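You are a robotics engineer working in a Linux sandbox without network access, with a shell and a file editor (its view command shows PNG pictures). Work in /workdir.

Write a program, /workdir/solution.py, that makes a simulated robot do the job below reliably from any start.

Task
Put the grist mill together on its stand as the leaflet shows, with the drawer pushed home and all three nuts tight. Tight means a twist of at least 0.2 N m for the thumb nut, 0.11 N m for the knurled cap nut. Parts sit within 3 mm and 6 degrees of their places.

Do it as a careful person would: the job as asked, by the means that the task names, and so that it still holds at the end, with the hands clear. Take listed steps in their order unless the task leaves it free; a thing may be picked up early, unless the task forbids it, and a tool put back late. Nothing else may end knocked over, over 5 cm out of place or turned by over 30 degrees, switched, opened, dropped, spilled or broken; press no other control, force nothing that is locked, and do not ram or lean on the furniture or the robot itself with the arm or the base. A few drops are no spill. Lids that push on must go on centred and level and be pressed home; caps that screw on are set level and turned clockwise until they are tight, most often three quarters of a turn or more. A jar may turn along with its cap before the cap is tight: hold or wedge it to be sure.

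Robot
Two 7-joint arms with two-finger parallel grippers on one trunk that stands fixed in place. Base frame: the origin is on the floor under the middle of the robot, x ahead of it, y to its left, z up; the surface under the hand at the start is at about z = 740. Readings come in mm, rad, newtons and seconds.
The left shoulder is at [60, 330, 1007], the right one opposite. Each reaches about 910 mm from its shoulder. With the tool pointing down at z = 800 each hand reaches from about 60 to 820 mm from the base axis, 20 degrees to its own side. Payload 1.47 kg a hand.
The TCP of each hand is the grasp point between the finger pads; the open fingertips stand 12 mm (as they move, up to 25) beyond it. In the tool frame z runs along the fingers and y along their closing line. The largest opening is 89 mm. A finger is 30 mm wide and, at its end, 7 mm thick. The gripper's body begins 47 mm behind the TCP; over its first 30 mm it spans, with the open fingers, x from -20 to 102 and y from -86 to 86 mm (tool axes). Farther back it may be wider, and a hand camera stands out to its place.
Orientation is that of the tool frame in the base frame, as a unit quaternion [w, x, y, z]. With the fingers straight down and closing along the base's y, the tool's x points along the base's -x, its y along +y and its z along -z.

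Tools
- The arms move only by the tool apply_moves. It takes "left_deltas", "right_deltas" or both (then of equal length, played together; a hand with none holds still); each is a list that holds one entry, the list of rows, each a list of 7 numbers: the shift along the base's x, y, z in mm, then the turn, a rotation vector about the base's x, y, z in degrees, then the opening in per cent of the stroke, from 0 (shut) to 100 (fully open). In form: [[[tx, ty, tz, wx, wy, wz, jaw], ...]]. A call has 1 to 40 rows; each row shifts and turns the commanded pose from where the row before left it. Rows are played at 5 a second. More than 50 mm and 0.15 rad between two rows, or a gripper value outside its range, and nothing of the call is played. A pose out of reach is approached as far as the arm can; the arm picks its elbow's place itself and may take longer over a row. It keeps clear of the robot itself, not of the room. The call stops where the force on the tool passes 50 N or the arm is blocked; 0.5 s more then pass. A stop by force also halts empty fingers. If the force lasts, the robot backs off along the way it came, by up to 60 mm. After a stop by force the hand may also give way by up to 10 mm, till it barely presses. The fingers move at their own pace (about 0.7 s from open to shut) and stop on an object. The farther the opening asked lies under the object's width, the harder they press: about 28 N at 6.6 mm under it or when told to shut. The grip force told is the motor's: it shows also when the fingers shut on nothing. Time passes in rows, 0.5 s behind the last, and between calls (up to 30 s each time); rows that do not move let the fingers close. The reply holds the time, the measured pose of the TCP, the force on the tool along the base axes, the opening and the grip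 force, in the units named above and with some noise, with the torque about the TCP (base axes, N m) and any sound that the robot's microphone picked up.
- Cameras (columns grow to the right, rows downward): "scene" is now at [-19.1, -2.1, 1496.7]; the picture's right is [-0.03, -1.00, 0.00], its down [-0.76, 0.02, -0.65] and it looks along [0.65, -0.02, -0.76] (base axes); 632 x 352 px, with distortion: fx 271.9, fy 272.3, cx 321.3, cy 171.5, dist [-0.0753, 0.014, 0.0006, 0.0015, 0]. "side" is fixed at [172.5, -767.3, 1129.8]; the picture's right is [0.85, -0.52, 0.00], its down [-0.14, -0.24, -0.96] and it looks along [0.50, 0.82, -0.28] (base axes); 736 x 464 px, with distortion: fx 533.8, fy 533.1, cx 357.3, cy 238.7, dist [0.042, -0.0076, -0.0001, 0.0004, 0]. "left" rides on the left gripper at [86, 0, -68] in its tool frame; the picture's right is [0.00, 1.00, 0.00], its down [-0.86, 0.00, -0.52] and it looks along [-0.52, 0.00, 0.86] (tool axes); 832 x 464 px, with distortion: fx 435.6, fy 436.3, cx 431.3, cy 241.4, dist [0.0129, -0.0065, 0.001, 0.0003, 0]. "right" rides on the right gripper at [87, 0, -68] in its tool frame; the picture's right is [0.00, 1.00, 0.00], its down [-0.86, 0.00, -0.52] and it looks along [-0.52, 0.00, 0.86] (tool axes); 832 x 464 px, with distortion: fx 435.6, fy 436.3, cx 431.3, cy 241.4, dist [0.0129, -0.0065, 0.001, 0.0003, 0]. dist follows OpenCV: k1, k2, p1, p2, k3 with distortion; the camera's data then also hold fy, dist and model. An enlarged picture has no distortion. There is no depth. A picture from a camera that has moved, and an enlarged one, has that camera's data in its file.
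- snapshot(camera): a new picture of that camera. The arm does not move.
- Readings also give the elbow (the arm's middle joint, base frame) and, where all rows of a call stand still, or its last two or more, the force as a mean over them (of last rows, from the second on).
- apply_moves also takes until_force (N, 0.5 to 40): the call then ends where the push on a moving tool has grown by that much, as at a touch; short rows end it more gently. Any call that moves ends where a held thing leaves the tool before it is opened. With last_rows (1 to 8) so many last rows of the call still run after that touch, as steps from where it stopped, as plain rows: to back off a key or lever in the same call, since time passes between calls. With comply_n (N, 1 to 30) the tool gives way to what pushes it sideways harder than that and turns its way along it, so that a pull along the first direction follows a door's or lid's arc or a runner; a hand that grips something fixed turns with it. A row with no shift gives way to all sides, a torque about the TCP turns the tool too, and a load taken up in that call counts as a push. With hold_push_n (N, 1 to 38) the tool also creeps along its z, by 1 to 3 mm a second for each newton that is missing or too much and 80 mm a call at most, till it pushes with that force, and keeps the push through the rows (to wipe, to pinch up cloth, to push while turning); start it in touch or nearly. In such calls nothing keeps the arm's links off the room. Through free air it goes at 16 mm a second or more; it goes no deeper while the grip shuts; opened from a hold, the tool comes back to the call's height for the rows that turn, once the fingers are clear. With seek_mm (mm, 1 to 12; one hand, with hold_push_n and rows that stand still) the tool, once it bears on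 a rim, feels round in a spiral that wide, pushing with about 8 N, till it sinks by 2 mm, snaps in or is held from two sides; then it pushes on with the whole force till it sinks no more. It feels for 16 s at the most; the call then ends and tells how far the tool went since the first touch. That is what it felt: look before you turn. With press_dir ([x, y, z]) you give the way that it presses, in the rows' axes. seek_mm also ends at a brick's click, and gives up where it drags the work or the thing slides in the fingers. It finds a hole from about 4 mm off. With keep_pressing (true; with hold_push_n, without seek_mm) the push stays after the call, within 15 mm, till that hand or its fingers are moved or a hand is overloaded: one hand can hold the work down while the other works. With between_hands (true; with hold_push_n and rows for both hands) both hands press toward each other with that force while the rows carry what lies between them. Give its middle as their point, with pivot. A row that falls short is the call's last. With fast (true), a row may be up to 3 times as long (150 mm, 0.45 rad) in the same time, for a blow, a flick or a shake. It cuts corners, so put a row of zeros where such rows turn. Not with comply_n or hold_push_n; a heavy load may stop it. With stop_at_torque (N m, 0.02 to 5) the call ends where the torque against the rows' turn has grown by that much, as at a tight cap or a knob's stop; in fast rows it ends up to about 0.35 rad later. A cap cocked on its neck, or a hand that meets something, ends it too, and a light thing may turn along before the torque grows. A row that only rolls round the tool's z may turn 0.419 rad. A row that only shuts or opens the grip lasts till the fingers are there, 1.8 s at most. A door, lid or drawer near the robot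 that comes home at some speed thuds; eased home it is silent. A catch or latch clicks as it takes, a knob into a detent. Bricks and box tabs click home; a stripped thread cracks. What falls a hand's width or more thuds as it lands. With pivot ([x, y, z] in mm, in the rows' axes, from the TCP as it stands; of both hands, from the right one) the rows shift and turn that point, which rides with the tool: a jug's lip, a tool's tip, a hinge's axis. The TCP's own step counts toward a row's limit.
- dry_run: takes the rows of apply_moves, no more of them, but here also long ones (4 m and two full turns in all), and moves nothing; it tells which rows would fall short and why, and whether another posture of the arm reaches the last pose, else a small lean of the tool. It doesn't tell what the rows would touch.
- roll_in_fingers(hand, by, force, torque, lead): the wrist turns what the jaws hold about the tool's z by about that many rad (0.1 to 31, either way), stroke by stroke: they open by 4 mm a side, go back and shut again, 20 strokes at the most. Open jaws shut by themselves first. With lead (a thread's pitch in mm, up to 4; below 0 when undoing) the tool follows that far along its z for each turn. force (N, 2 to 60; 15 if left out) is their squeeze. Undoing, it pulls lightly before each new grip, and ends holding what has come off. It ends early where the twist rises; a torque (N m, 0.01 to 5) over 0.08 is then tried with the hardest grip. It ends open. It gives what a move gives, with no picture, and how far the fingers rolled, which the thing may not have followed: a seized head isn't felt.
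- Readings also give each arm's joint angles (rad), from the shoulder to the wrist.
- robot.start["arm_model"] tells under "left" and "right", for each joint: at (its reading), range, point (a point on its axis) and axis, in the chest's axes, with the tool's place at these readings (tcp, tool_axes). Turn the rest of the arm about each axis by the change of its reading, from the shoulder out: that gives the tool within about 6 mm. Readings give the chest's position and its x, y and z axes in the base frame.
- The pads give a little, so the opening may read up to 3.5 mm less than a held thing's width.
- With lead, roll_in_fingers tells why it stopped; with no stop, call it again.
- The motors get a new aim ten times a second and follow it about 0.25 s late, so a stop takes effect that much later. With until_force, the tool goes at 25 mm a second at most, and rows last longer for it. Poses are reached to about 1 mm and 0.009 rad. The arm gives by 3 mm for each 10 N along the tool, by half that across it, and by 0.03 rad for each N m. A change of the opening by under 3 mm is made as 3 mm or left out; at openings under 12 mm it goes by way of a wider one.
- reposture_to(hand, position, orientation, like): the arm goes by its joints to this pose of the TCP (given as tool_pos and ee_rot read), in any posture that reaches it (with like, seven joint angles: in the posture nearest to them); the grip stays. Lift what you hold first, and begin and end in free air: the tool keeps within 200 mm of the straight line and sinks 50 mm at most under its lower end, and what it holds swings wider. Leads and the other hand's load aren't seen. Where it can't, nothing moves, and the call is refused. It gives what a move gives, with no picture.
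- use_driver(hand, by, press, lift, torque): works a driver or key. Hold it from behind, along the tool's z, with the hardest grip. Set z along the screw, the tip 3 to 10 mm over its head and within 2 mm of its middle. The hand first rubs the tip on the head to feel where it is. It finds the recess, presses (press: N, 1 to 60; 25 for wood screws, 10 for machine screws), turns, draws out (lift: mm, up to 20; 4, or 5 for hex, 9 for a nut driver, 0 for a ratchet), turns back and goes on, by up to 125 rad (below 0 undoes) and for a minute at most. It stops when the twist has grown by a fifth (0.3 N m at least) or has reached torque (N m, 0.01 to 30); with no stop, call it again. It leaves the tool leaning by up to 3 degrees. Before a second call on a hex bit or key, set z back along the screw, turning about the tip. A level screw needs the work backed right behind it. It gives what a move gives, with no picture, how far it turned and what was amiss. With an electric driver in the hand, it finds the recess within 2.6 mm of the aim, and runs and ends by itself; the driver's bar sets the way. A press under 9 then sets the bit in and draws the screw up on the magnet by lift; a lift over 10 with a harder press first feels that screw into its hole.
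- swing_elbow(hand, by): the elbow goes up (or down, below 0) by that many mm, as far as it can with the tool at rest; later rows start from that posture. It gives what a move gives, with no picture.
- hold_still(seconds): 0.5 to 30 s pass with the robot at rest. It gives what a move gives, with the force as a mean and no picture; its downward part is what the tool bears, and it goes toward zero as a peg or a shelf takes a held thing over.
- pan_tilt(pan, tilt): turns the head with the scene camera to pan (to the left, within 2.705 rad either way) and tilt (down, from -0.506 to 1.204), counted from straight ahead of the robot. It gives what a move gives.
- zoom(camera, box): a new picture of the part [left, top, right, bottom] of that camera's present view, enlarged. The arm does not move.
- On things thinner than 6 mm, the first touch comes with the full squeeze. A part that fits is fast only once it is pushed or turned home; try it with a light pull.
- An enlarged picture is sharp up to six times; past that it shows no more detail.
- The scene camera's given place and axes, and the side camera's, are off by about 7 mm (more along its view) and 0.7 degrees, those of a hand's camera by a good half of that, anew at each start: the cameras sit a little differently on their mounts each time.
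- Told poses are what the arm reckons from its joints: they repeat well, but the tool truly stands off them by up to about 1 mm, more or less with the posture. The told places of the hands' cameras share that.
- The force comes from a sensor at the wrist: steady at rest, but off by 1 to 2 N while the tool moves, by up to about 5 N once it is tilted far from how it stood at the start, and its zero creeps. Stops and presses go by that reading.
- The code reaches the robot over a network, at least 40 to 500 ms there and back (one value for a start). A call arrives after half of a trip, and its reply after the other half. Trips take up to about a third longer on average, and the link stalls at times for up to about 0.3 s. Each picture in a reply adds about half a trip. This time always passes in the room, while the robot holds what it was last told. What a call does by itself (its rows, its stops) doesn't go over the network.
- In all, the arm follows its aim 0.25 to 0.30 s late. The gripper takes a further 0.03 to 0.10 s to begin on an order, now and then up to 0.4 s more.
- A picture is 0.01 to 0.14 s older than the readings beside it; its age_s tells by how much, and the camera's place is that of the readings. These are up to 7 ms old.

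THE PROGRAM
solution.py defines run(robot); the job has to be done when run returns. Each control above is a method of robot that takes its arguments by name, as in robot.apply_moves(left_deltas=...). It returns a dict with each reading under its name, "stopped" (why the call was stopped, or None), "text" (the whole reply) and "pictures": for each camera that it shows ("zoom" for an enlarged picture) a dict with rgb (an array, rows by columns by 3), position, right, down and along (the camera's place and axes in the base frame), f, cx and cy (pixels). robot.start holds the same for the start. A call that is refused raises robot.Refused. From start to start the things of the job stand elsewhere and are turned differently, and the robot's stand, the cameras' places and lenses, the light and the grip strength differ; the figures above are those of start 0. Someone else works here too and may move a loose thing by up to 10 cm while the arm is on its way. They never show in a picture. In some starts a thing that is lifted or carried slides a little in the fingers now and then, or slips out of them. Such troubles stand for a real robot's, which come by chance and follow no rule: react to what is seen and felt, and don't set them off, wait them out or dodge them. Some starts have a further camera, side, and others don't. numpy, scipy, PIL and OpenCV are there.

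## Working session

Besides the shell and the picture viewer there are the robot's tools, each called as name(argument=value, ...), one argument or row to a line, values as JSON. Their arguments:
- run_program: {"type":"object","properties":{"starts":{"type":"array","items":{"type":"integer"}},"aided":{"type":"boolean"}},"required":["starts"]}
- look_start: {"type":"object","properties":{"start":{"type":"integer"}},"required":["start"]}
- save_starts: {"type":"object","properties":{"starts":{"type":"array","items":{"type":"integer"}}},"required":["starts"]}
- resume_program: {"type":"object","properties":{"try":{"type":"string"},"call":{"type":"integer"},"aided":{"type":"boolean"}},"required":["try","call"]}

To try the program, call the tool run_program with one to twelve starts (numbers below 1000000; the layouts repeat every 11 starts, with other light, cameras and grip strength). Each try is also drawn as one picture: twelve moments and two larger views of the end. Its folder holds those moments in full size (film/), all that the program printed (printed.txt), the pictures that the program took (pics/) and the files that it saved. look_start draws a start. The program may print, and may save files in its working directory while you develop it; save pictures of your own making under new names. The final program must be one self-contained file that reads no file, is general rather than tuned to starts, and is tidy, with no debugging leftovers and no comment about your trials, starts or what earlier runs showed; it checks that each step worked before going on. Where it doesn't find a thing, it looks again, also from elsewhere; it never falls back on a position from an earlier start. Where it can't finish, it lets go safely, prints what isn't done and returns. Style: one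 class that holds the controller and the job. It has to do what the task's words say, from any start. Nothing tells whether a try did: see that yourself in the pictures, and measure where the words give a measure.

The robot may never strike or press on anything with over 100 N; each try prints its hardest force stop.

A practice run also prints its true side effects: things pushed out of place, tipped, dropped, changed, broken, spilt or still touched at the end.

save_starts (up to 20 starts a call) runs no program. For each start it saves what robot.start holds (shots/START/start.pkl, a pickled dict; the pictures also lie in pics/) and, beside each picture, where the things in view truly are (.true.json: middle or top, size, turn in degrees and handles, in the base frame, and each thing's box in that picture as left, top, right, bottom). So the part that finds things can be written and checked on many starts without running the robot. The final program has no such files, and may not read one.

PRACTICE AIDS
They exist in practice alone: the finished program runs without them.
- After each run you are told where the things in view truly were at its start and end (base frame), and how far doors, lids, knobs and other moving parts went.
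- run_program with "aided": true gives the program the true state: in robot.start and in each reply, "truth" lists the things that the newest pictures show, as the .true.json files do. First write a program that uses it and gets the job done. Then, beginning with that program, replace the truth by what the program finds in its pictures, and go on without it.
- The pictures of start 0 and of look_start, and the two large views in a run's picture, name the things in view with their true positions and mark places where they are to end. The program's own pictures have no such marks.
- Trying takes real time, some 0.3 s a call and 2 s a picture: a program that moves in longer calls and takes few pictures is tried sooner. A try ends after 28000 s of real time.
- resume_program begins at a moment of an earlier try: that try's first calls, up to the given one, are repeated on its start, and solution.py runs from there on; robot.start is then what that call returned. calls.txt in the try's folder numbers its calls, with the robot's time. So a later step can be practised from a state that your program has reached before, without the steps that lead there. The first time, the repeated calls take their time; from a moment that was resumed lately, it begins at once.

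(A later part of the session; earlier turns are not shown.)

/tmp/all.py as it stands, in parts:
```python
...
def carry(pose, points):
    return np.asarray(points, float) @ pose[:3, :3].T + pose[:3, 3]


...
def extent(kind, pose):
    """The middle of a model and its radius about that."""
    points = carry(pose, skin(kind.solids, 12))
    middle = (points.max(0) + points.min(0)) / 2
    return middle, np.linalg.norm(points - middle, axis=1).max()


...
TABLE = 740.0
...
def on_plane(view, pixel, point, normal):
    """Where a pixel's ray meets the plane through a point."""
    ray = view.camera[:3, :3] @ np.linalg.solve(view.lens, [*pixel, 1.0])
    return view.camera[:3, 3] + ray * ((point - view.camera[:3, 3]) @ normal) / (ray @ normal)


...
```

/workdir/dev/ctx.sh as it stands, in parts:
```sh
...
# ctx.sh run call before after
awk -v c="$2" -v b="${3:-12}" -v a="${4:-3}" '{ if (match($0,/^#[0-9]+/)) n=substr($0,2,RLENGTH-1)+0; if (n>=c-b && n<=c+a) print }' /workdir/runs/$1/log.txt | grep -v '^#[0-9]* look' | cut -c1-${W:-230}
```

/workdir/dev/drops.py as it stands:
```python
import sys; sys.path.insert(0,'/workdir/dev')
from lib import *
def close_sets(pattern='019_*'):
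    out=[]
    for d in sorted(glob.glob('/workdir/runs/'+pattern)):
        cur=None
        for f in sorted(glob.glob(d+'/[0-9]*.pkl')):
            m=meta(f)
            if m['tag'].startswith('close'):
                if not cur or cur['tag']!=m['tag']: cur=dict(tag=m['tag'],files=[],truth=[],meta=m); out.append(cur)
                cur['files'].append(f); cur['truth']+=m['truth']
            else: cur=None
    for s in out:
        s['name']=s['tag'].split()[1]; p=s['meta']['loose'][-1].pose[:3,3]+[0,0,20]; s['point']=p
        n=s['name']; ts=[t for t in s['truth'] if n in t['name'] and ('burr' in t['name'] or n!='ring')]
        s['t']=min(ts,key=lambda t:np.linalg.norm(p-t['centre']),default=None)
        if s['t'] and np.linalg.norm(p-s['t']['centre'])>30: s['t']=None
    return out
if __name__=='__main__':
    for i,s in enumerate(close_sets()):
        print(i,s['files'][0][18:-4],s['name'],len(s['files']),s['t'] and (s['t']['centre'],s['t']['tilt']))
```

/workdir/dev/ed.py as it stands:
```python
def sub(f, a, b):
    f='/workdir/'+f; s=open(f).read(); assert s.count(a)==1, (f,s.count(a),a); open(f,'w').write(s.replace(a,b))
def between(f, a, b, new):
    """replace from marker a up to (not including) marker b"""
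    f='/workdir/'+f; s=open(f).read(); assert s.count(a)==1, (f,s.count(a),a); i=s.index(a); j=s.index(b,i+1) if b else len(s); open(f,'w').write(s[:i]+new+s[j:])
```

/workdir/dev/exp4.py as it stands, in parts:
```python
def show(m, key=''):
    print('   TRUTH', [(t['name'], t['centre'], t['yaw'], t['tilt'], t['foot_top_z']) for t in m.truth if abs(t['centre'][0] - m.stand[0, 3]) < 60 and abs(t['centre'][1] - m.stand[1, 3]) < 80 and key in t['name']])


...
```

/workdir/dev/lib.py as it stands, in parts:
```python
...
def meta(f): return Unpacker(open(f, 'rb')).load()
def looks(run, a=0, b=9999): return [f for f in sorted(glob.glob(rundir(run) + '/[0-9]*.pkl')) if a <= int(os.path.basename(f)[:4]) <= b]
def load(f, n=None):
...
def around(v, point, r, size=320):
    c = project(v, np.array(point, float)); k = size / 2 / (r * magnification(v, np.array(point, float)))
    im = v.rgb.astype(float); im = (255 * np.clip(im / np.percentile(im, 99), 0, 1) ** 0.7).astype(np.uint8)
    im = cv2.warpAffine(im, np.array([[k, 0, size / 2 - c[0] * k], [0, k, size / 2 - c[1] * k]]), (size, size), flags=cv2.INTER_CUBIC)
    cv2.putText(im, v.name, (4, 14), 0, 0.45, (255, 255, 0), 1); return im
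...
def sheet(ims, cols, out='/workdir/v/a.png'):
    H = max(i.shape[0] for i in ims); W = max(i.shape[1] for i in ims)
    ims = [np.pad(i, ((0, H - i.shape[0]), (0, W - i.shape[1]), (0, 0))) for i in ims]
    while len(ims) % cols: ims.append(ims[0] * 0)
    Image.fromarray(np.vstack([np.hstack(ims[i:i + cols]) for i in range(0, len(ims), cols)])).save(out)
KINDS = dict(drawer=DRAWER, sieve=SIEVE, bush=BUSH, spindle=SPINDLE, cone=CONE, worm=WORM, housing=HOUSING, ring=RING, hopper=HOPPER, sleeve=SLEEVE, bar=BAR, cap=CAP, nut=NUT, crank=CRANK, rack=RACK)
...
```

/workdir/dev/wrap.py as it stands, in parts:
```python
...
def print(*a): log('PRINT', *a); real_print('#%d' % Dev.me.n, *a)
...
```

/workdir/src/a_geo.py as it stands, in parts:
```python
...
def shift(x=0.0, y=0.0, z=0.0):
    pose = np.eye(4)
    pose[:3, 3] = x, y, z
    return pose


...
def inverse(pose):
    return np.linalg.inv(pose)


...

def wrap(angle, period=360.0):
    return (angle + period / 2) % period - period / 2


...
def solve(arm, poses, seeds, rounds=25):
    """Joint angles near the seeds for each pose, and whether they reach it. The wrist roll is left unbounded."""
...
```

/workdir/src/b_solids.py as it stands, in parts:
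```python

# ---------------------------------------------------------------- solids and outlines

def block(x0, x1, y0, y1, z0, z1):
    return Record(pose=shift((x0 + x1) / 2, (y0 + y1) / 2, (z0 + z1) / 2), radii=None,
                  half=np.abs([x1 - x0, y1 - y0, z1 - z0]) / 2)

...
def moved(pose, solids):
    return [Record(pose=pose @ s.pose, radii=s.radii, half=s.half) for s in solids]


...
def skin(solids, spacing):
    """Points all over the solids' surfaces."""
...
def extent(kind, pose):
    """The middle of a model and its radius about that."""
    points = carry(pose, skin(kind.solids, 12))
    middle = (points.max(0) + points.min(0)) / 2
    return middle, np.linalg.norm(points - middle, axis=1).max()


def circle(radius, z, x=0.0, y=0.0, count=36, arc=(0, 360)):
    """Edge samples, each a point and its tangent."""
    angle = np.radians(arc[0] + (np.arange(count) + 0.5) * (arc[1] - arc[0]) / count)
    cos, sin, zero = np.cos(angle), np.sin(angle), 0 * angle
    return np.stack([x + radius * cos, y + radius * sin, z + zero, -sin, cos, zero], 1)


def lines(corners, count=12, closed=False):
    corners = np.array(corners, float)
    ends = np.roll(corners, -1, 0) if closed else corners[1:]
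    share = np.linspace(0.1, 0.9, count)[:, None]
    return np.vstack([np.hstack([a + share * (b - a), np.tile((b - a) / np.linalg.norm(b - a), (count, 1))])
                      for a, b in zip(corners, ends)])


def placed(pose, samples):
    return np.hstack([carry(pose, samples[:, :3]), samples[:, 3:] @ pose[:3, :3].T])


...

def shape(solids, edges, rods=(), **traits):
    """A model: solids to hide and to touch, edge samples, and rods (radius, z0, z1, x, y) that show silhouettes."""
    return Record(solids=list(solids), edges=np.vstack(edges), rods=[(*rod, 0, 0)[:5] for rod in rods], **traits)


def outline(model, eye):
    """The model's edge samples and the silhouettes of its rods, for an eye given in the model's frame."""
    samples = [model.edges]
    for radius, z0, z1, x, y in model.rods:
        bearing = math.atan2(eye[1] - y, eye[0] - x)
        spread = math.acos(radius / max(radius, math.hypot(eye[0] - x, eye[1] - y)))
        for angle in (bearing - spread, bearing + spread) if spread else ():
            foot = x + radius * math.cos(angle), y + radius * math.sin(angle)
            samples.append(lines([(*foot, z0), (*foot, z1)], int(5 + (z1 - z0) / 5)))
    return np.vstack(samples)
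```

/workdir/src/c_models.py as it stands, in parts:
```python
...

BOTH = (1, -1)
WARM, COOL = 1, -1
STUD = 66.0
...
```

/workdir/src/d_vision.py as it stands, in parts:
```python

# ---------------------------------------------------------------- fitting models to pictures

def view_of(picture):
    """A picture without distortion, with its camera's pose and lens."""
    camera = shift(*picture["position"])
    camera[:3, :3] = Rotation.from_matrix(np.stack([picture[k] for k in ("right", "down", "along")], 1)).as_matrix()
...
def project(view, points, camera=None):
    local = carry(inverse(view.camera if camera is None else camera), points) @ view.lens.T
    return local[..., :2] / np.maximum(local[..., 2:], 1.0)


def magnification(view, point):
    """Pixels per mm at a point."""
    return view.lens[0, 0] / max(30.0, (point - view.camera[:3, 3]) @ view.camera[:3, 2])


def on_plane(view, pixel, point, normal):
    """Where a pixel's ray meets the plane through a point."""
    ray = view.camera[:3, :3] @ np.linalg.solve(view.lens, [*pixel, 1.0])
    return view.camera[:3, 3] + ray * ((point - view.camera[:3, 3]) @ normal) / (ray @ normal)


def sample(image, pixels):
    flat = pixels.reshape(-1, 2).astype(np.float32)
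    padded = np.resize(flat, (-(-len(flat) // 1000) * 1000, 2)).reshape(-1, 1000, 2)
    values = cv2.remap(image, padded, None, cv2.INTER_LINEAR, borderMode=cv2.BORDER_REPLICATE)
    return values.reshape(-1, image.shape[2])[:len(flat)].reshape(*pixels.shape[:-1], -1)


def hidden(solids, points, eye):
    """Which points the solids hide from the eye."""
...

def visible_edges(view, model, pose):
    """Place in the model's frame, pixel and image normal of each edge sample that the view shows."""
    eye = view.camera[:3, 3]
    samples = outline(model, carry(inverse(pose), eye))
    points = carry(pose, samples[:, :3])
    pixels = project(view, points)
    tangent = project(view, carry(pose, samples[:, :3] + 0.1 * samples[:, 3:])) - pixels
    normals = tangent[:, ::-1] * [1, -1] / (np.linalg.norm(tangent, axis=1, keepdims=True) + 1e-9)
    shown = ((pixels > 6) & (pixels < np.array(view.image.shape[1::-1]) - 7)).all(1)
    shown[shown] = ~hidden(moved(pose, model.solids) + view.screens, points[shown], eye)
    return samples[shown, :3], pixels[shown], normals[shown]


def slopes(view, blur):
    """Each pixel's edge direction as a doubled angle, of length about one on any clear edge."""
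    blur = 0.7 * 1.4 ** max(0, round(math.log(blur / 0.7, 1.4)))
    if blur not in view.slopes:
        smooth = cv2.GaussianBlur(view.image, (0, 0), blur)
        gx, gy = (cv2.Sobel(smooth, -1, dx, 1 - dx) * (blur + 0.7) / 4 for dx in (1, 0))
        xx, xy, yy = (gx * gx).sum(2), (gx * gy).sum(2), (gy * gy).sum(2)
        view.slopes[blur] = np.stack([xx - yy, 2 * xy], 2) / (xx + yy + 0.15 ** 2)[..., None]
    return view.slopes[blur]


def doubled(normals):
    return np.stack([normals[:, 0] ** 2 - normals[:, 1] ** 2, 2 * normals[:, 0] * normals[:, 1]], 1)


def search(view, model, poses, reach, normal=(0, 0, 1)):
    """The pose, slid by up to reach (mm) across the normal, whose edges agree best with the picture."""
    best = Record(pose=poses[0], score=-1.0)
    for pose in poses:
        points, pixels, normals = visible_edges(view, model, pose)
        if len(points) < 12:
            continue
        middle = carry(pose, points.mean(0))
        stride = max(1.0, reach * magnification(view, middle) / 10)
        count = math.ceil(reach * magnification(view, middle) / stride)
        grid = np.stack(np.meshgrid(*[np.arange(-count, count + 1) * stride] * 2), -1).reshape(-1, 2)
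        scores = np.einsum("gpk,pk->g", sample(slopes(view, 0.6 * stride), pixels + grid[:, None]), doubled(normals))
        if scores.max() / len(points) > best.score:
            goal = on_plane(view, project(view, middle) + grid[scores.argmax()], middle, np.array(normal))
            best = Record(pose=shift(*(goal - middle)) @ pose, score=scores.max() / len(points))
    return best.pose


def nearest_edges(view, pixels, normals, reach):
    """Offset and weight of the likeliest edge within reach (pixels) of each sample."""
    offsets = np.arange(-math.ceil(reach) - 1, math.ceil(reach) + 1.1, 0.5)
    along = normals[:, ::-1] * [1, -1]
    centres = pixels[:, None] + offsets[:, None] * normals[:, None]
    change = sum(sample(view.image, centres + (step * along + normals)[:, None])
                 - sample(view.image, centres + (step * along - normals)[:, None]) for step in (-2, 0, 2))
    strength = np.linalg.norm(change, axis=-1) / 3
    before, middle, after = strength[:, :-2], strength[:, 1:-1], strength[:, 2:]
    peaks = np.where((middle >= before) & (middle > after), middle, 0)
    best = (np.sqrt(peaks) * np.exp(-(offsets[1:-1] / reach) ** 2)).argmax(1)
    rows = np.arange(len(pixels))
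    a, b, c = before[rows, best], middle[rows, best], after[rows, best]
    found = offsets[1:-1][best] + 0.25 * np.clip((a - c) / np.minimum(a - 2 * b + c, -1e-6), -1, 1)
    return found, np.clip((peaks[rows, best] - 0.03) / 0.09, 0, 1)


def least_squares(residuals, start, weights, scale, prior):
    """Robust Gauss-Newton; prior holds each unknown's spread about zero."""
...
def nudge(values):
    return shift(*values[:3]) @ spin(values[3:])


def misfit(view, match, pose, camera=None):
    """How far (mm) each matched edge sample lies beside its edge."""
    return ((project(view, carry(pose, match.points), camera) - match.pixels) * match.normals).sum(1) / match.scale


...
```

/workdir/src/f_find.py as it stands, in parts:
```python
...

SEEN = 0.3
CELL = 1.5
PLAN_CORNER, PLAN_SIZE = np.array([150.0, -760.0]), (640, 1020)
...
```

```bash
cd /workdir; export OMP_NUM_THREADS=1; python3 - <<'EOF'
import sys; sys.path.insert(0,'/workdir/dev')
from drops import *
S=close_sets(); ims=[]
for i in (3,5,6,8,9,14,16,18,20,22,23,24,37,29):
    s=S[i]; p=np.array(s['t']['centre']) if s['t'] else s['point']-[0,0,90]
    r=extent(KINDS[s['name']],np.eye(4))[1]+4 if s['t'] else 110
    for f in s['files'][:2]:
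        im=around(load(f),p,r,256); cv2.putText(im,'%d %s'%(i,s['name']),(4,250),0,.5,(0,255,255),1); ims.append(im)
sheet(ims,6)
EOF
```

```text
(no output)
```

View /workdir/v/a.png

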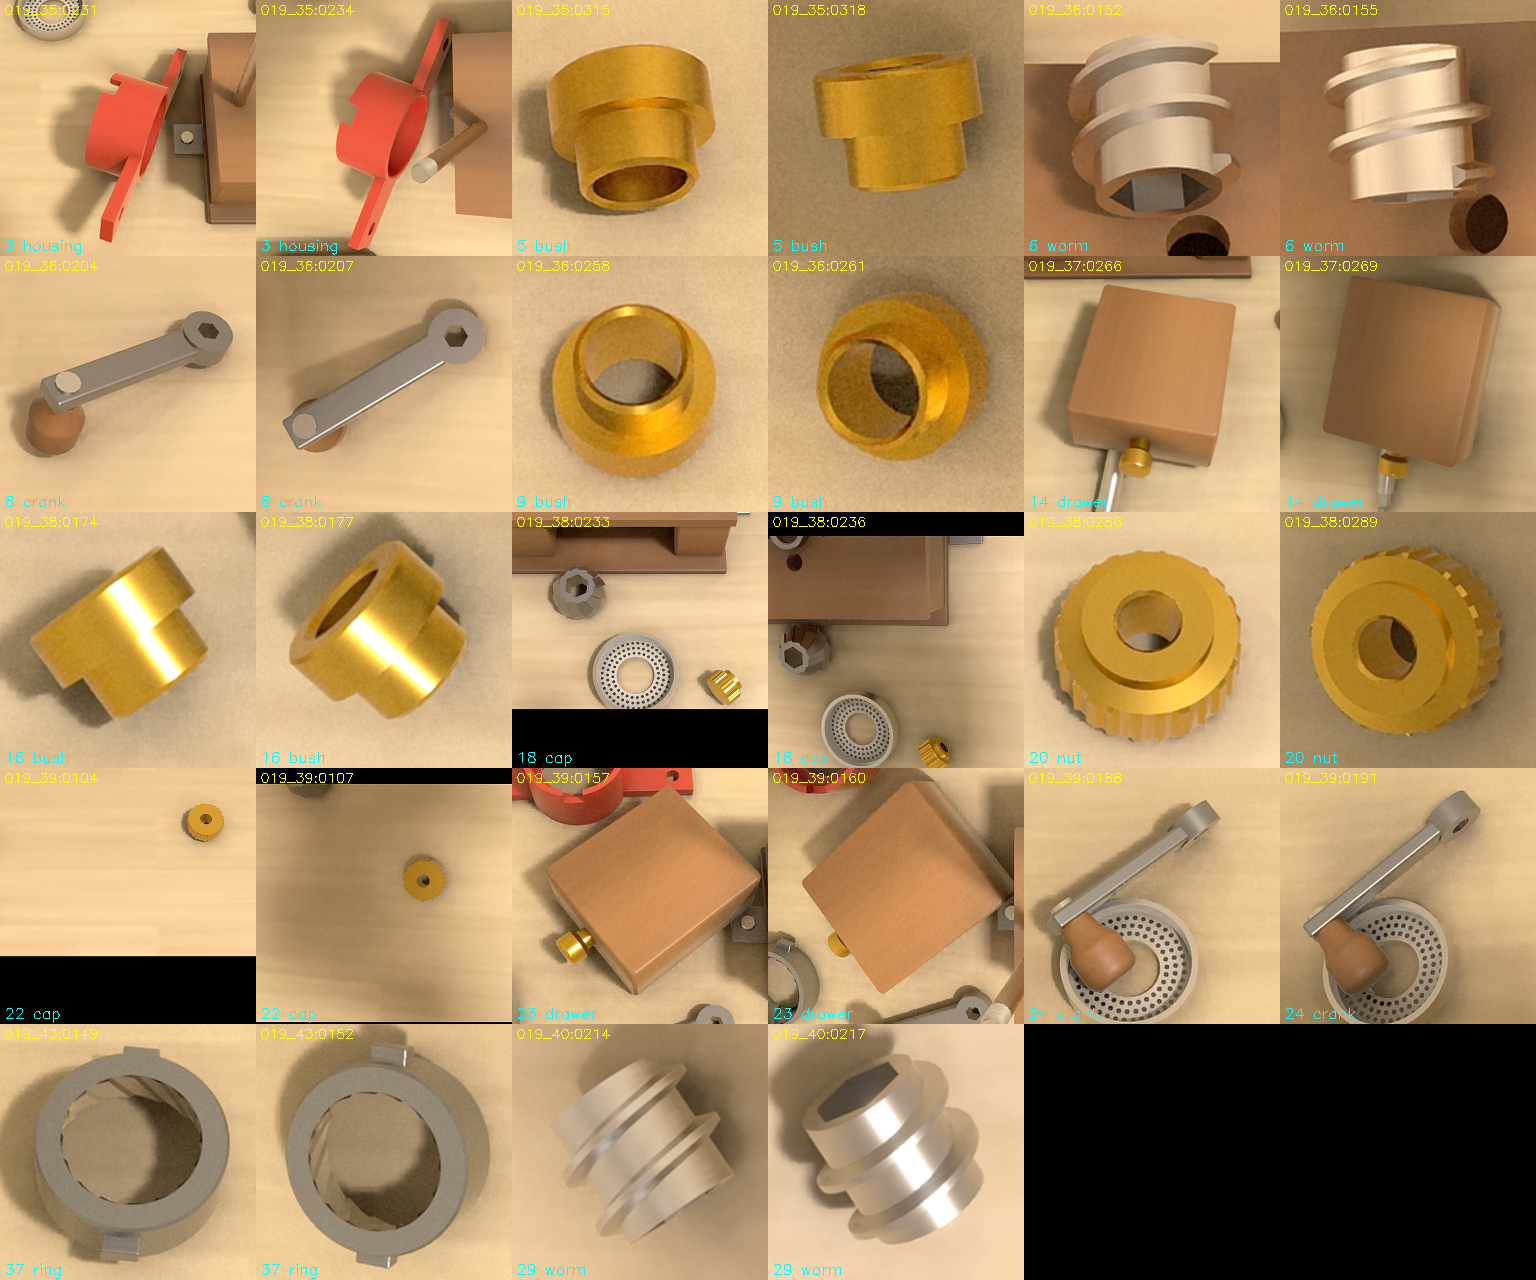

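```bash
cd /workdir; export OMP_NUM_THREADS=1; python3 - <<'EOF'
import sys; sys.path.insert(0,'/workdir/dev')
from drops import *
S=close_sets(); ims=[]
for i in (18,22):
    s=S[i]; vs=[load(f) for f in s['files']]
    # locate by brass colour
    v=vs[0]; w=v.image[...,0]-v.image[...,2]; w=cv2.GaussianBlur(w,(0,0),6); y,x=np.unravel_index(w.argmax(),w.shape)
    p=on_plane(v,(x,y),np.array([0,0,TABLE+8]),np.array([0,0,1.])); print(i,p)
    ims+=[around(v,p,20,256) for v in vs]
for run in ('018_30','018_23','018_25'):
    k=0
    for f in looks(run):
        m=meta(f)
        if m['tag']=='fit the cap nut' and m['f']>600 and m['fits'] and m['fits'][0][0]=='cap' and k<2:
            k+=1; ims.append(around(load(f),carry(m['fits'][0][1],[0,0,7]),20,256))
sheet(ims,6)
EOF
```

```text
18 [ 671.57 -123.88  748.  ]
22 [452.23 -81.71 748.  ]
```

View /workdir/v/a.png

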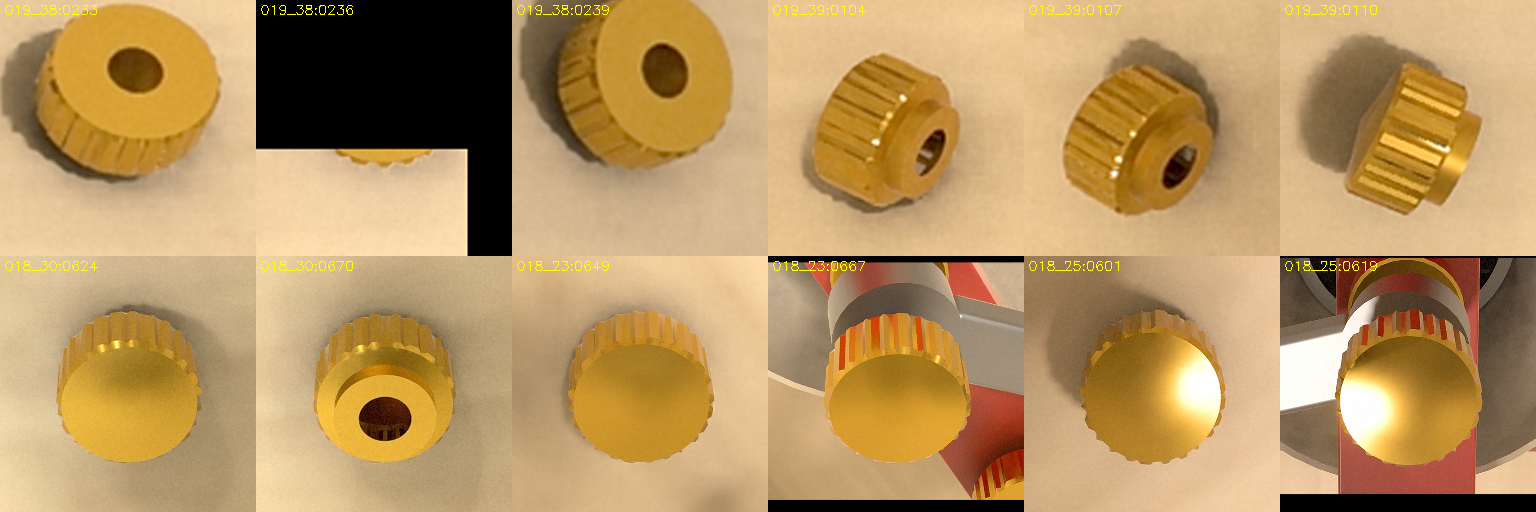

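```bash
cd /workdir; for r in runs/017_* runs/018_*; do grep -B4 -H 'PRINT.*slipped' $r/log.txt | grep -E 'left the tool|fetched|slipped|leave' | sed 's/runs\///; s/\/log.txt//' | cut -c1-190; done
```

```text
017_start5-== fetched drawer left lean 0 cost 1.5
017_start5-#120 t208 repos l  -> [541.6 240.7 860.9] w0.0 F[-0.2, 2.1, -0.7] j7 0.08 stopped (left hand): the held thing left the tool; the commanded pose is now the measured one
017_start5:PRINT fit the drawer: the part slipped out of the fingers
018_start23-#191 t382 apply l[ 0.  0. 60.  0.  0.  0.] until_f=12 -> [344.6 140.1 830.2] w0.0 F[-0.2, 0.3, -0.1] j7 -2.55 stopped in row 3 (left hand): the held thing left the tool; the comm
018_start23:PRINT fit the drawer: the part slipped out of the fingers
018_start27-== fetched housing left lean -55 cost 7.0
018_start27-#278 t457 repos l  -> [697.8 246.7 956.7] w0.0 F[-0.3, -0.7, 0.2] j7 -1.94 stopped (left hand): the held thing left the tool; the commanded pose is now the measured one
018_start27:PRINT fit the burr housing: the part slipped out of the fingers
018_start29-#412 t654 apply l[ 0.  0. 60.  0.  0.  0.] until_f=12 -> [700.4 363.3 854.4] w0.0 F[0.9, -0.6, 0.4] j7 -0.17 stopped in row 3 (left hand): the held thing left the tool; the comma
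018_start29:PRINT fit the hopper: the part slipped out of the fingers
018_start29-#506 t802 apply r[ 0.  0. 60.  0.  0.  0.] until_f=12 -> [ 699.8 -224.6  881.2] w0.0 F[0.4, -0.2, -0.3] j7 -1.29 stopped in row 3 (right hand): the held thing left the tool; the 
018_start29:PRINT fit the right sleeve: the part slipped out of the fingers
018_start30-== fetched bush left lean 0 cost 0.0
018_start30-#114 t198 apply l[  0.  -0. -67.   0.   0.   0.] until_f=5 -> [ 500.9 -179.6  818. ] w0.0 F[-0.5, 0.5, -0.6] j7 -2.40 stopped in row 2 (left hand): the held thing left the tool; 
018_start30:PRINT fit the drawer: the part slipped out of the fingers
018_start30-#630 t1652 apply l[ 0.  0. 60.  0.  0.  0.] until_f=12 -> [ 387.8 -201.   828.2] w0.0 F[0.6, 0.6, -0.4] j7 -2.19 stopped in row 3 (left hand): the held thing left the tool; the c
018_start30:PRINT fit the cap nut: the part slipped out of the fingers
018_start34-== fetched spindle right lean 0 cost 0.0
018_start34-#210 t324 repos r  -> [542.1 -73.8 964.4] w0.0 F[0.2, -0.4, 0.3] j7 2.59 stopped (right hand): the held thing left the tool; the commanded pose is now the measured one
018_start34:PRINT fit the spindle: the part slipped out of the fingers
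```

```bash
cd /workdir; mkdir -p old; cp -r src old/src_020; python3 - <<'EOF'
import sys; sys.path.insert(0,'dev')
from ed import *
f='src/b_solids.py'
between(f,'def circle(','def placed(','''def circle(radius, z, x=0.0, y=0.0, count=36, arc=(0, 360)):
    """Edge samples, each a point and the stretch of edge that it stands for."""
    span = math.radians(arc[1] - arc[0]) / count
    angle = math.radians(arc[0]) + (np.arange(count) + 0.5) * span
    cos, sin, zero = radius * np.cos(angle), radius * np.sin(angle), 0 * angle
    return np.stack([x + cos, y + sin, z + zero, -sin * span, cos * span, zero], 1)


def lines(corners, count=12, closed=False):
    corners = np.array(corners, float)
    ends = np.roll(corners, -1, 0) if closed else corners[1:]
    share = np.linspace(0.1, 0.9, count)[:, None]
    return np.vstack([np.hstack([a + share * (b - a), np.tile((b - a) / count, (count, 1))]) for a, b in zip(corners, ends)])


''')
between(f,'def shape(',None,'''def shape(solids, edges, rods=(), **traits):
    """A model: solids to hide and to touch, edge samples, and rods (radii, z0, z1, x, y) that show silhouettes."""
    return Record(solids=list(solids), edges=np.vstack(edges), rods=[(*rod, 0, 0)[:5] for rod in rods],
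                  hull=skin(solids, 4), **traits)


def outline(model, eye):
    """The model's edge samples and the silhouettes of its rods, for an eye given in the model's frame."""
    samples = [model.edges]
    for radii, z0, z1, x, y in model.rods:
        foot, top = np.broadcast_to(radii, 2)
        cos = (foot + (top - foot) * (eye[2] - z0) / (z1 - z0)) / (math.hypot(eye[0] - x, eye[1] - y) + 1e-6)
        for side in BOTH if abs(cos) < 1 else ():
            angle = math.atan2(eye[1] - y, eye[0] - x) + side * math.acos(cos)
            ends = [(x + radius * math.cos(angle), y + radius * math.sin(angle), z) for radius, z in ((foot, z0), (top, z1))]
            samples.append(lines(ends, int(5 + (z1 - z0) / 5)))
    return np.vstack(samples)


def lying(kind, pose, floor):
    """The pose, raised or lowered till the model's lowest point is at the floor."""
    return shift(z=floor - carry(pose, kind.hull)[:, 2].min()) @ pose
''')
sub(f,'points = carry(pose, skin(kind.solids, 12))','points = carry(pose, kind.hull)')
sub(f,'''# ---------------------------------------------------------------- solids and outlines
''','''# ---------------------------------------------------------------- solids and outlines

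BOTH = (1, -1)

''')
sub('src/c_models.py','BOTH = (1, -1)\n','')
sub('src/a_geo.py','''def wrap(angle''','''def tilt_of(pose):
    return math.degrees(math.acos(np.clip(pose[2, 2], -1, 1)))


def wrap(angle''')

f='src/d_vision.py'
between(f,'def visible_edges(','def slopes(','''def visible_edges(view, model, pose):
    """Place in the model's frame, pixel, image normal and length in pixels of each edge sample that the view shows."""
    eye = view.camera[:3, 3]
    samples = outline(model, carry(inverse(pose), eye))
    points = carry(pose, samples[:, :3])
    pixels = project(view, points)
    tangents = 10 * (project(view, carry(pose, samples[:, :3] + 0.1 * samples[:, 3:])) - pixels)
    lengths = np.linalg.norm(tangents, axis=1) + 1e-9
    shown = ((pixels > 6) & (pixels < np.array(view.image.shape[1::-1]) - 7)).all(1)
    shown[shown] = ~hidden(moved(pose, model.solids) + view.screens, points[shown], eye)
    return samples[shown, :3], pixels[shown], (tangents[:, ::-1] * [1, -1] / lengths[:, None])[shown], lengths[shown]


''')
between(f,'def search(','def nearest_edges(','''def search(views, model, poses, reach, rise=0):
    """The poses, each slid by up to reach and raised by up to rise (mm) to suit the pictures' edges, the best first."""
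    scale = max(magnification(view, poses[0][:3, 3]) for view in views)
    stride = max(1 / scale, reach / 10)
    ticks = np.arange(-math.ceil(reach / stride), math.ceil(reach / stride) + 1) * stride
    slides = np.stack(np.meshgrid(ticks, ticks, np.arange(0, rise + 0.1, 2 * stride)), -1).reshape(-1, 3)
    found = []
    for pose in poses:
        scores, count = np.zeros(len(slides)), 12
        for view in views:
            points, pixels, normals, _ = visible_edges(view, model, pose)
            if len(points) >= 12:
                middle = carry(pose, points.mean(0))
                moves = project(view, middle + slides) - project(view, middle)
                field = slopes(view, 0.6 * stride * magnification(view, middle))
                scores += np.einsum("gpk,pk->g", sample(field, pixels + moves[:, None]), doubled(normals))
                count += len(points)
        found.append((scores.max() / count, shift(*slides[scores.argmax()]) @ pose if count > 12 else pose))
    return [pose for _, pose in sorted(found, key=lambda pair: -pair[0])]


''')
between(f,'def misfit(',None,'''def match_edges(view, model, pose, reach):
    """The model's visible edge samples with the picture's edges that lie within reach (mm); None if too few show."""
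    points, pixels, normals, lengths = visible_edges(view, model, pose)
    if len(points) < 12:
        return None
    scale = magnification(view, carry(pose, points.mean(0)))
    reach = max(2.0 / scale, reach)
    offsets, clarity = nearest_edges(view, pixels, normals, reach * scale)
    return Record(view=view, points=points, pixels=pixels + offsets[:, None] * normals, normals=normals, scale=scale, reach=reach,
                  lengths=lengths / scale, clarity=clarity, weights=clarity * 20 / len(points) / (0.08 + 0.15 / scale) ** 2)


def misfit(match, pose, camera=None):
    """How far (mm) each matched edge sample lies beside its edge."""
    return ((project(match.view, carry(pose, match.points), camera) - match.pixels) * match.normals).sum(1) / match.scale


def refine(views, model, pose, spread, frame=None, reaches=(1.5, 1.0, 0.6, 0.4)):
    """Lay the model on the pictures' edges, moving it about a frame by about the spread (three mm, three degrees).

    The score is the share of its edges that the pictures bear out; the evidence weighs their length against the rest's.
    """
    frame = pose if frame is None else frame
    inner, values = inverse(frame) @ pose, np.zeros(6)
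    for reach in reaches:
        matches = [match for match in (match_edges(view, model, pose, reach) for view in views) if match]
        if not matches:
            return Record(kind=model, pose=pose, score=0.0, evidence=-np.inf)
        values = least_squares(lambda v: np.concatenate([misfit(match, frame @ nudge(v) @ inner) for match in matches]), values,
                               np.concatenate([match.weights for match in matches]), matches[0].reach / 2, spread)
        pose = frame @ nudge(values) @ inner
    slack = 0.25 if len(views) == 1 else 0.45
    support = np.concatenate([match.clarity * np.exp(-(misfit(match, pose) / (slack + 0.7 / match.scale)) ** 2) for match in matches])
    return Record(kind=model, pose=pose, score=float(support.mean()), matches=matches,
                  evidence=np.concatenate([match.lengths for match in matches]) @ (support - SEEN) / len(matches))
''')
sub(f,'''fitting models to pictures
''','''fitting models to pictures

SEEN = 0.3

''')
between(f,'def on_plane(','def sample(','')
sub('src/f_find.py','SEEN = 0.3\n','')
EOF
cat >> dev/lib.py <<'EOF'
def on_plane(view, pixel, point, normal):
    ray = view.camera[:3, :3] @ np.linalg.solve(view.lens, [*pixel, 1.0])
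    return view.camera[:3, 3] + ray * ((point - view.camera[:3, 3]) @ normal) / (ray @ normal)
EOF
```

```text
(no output)
```

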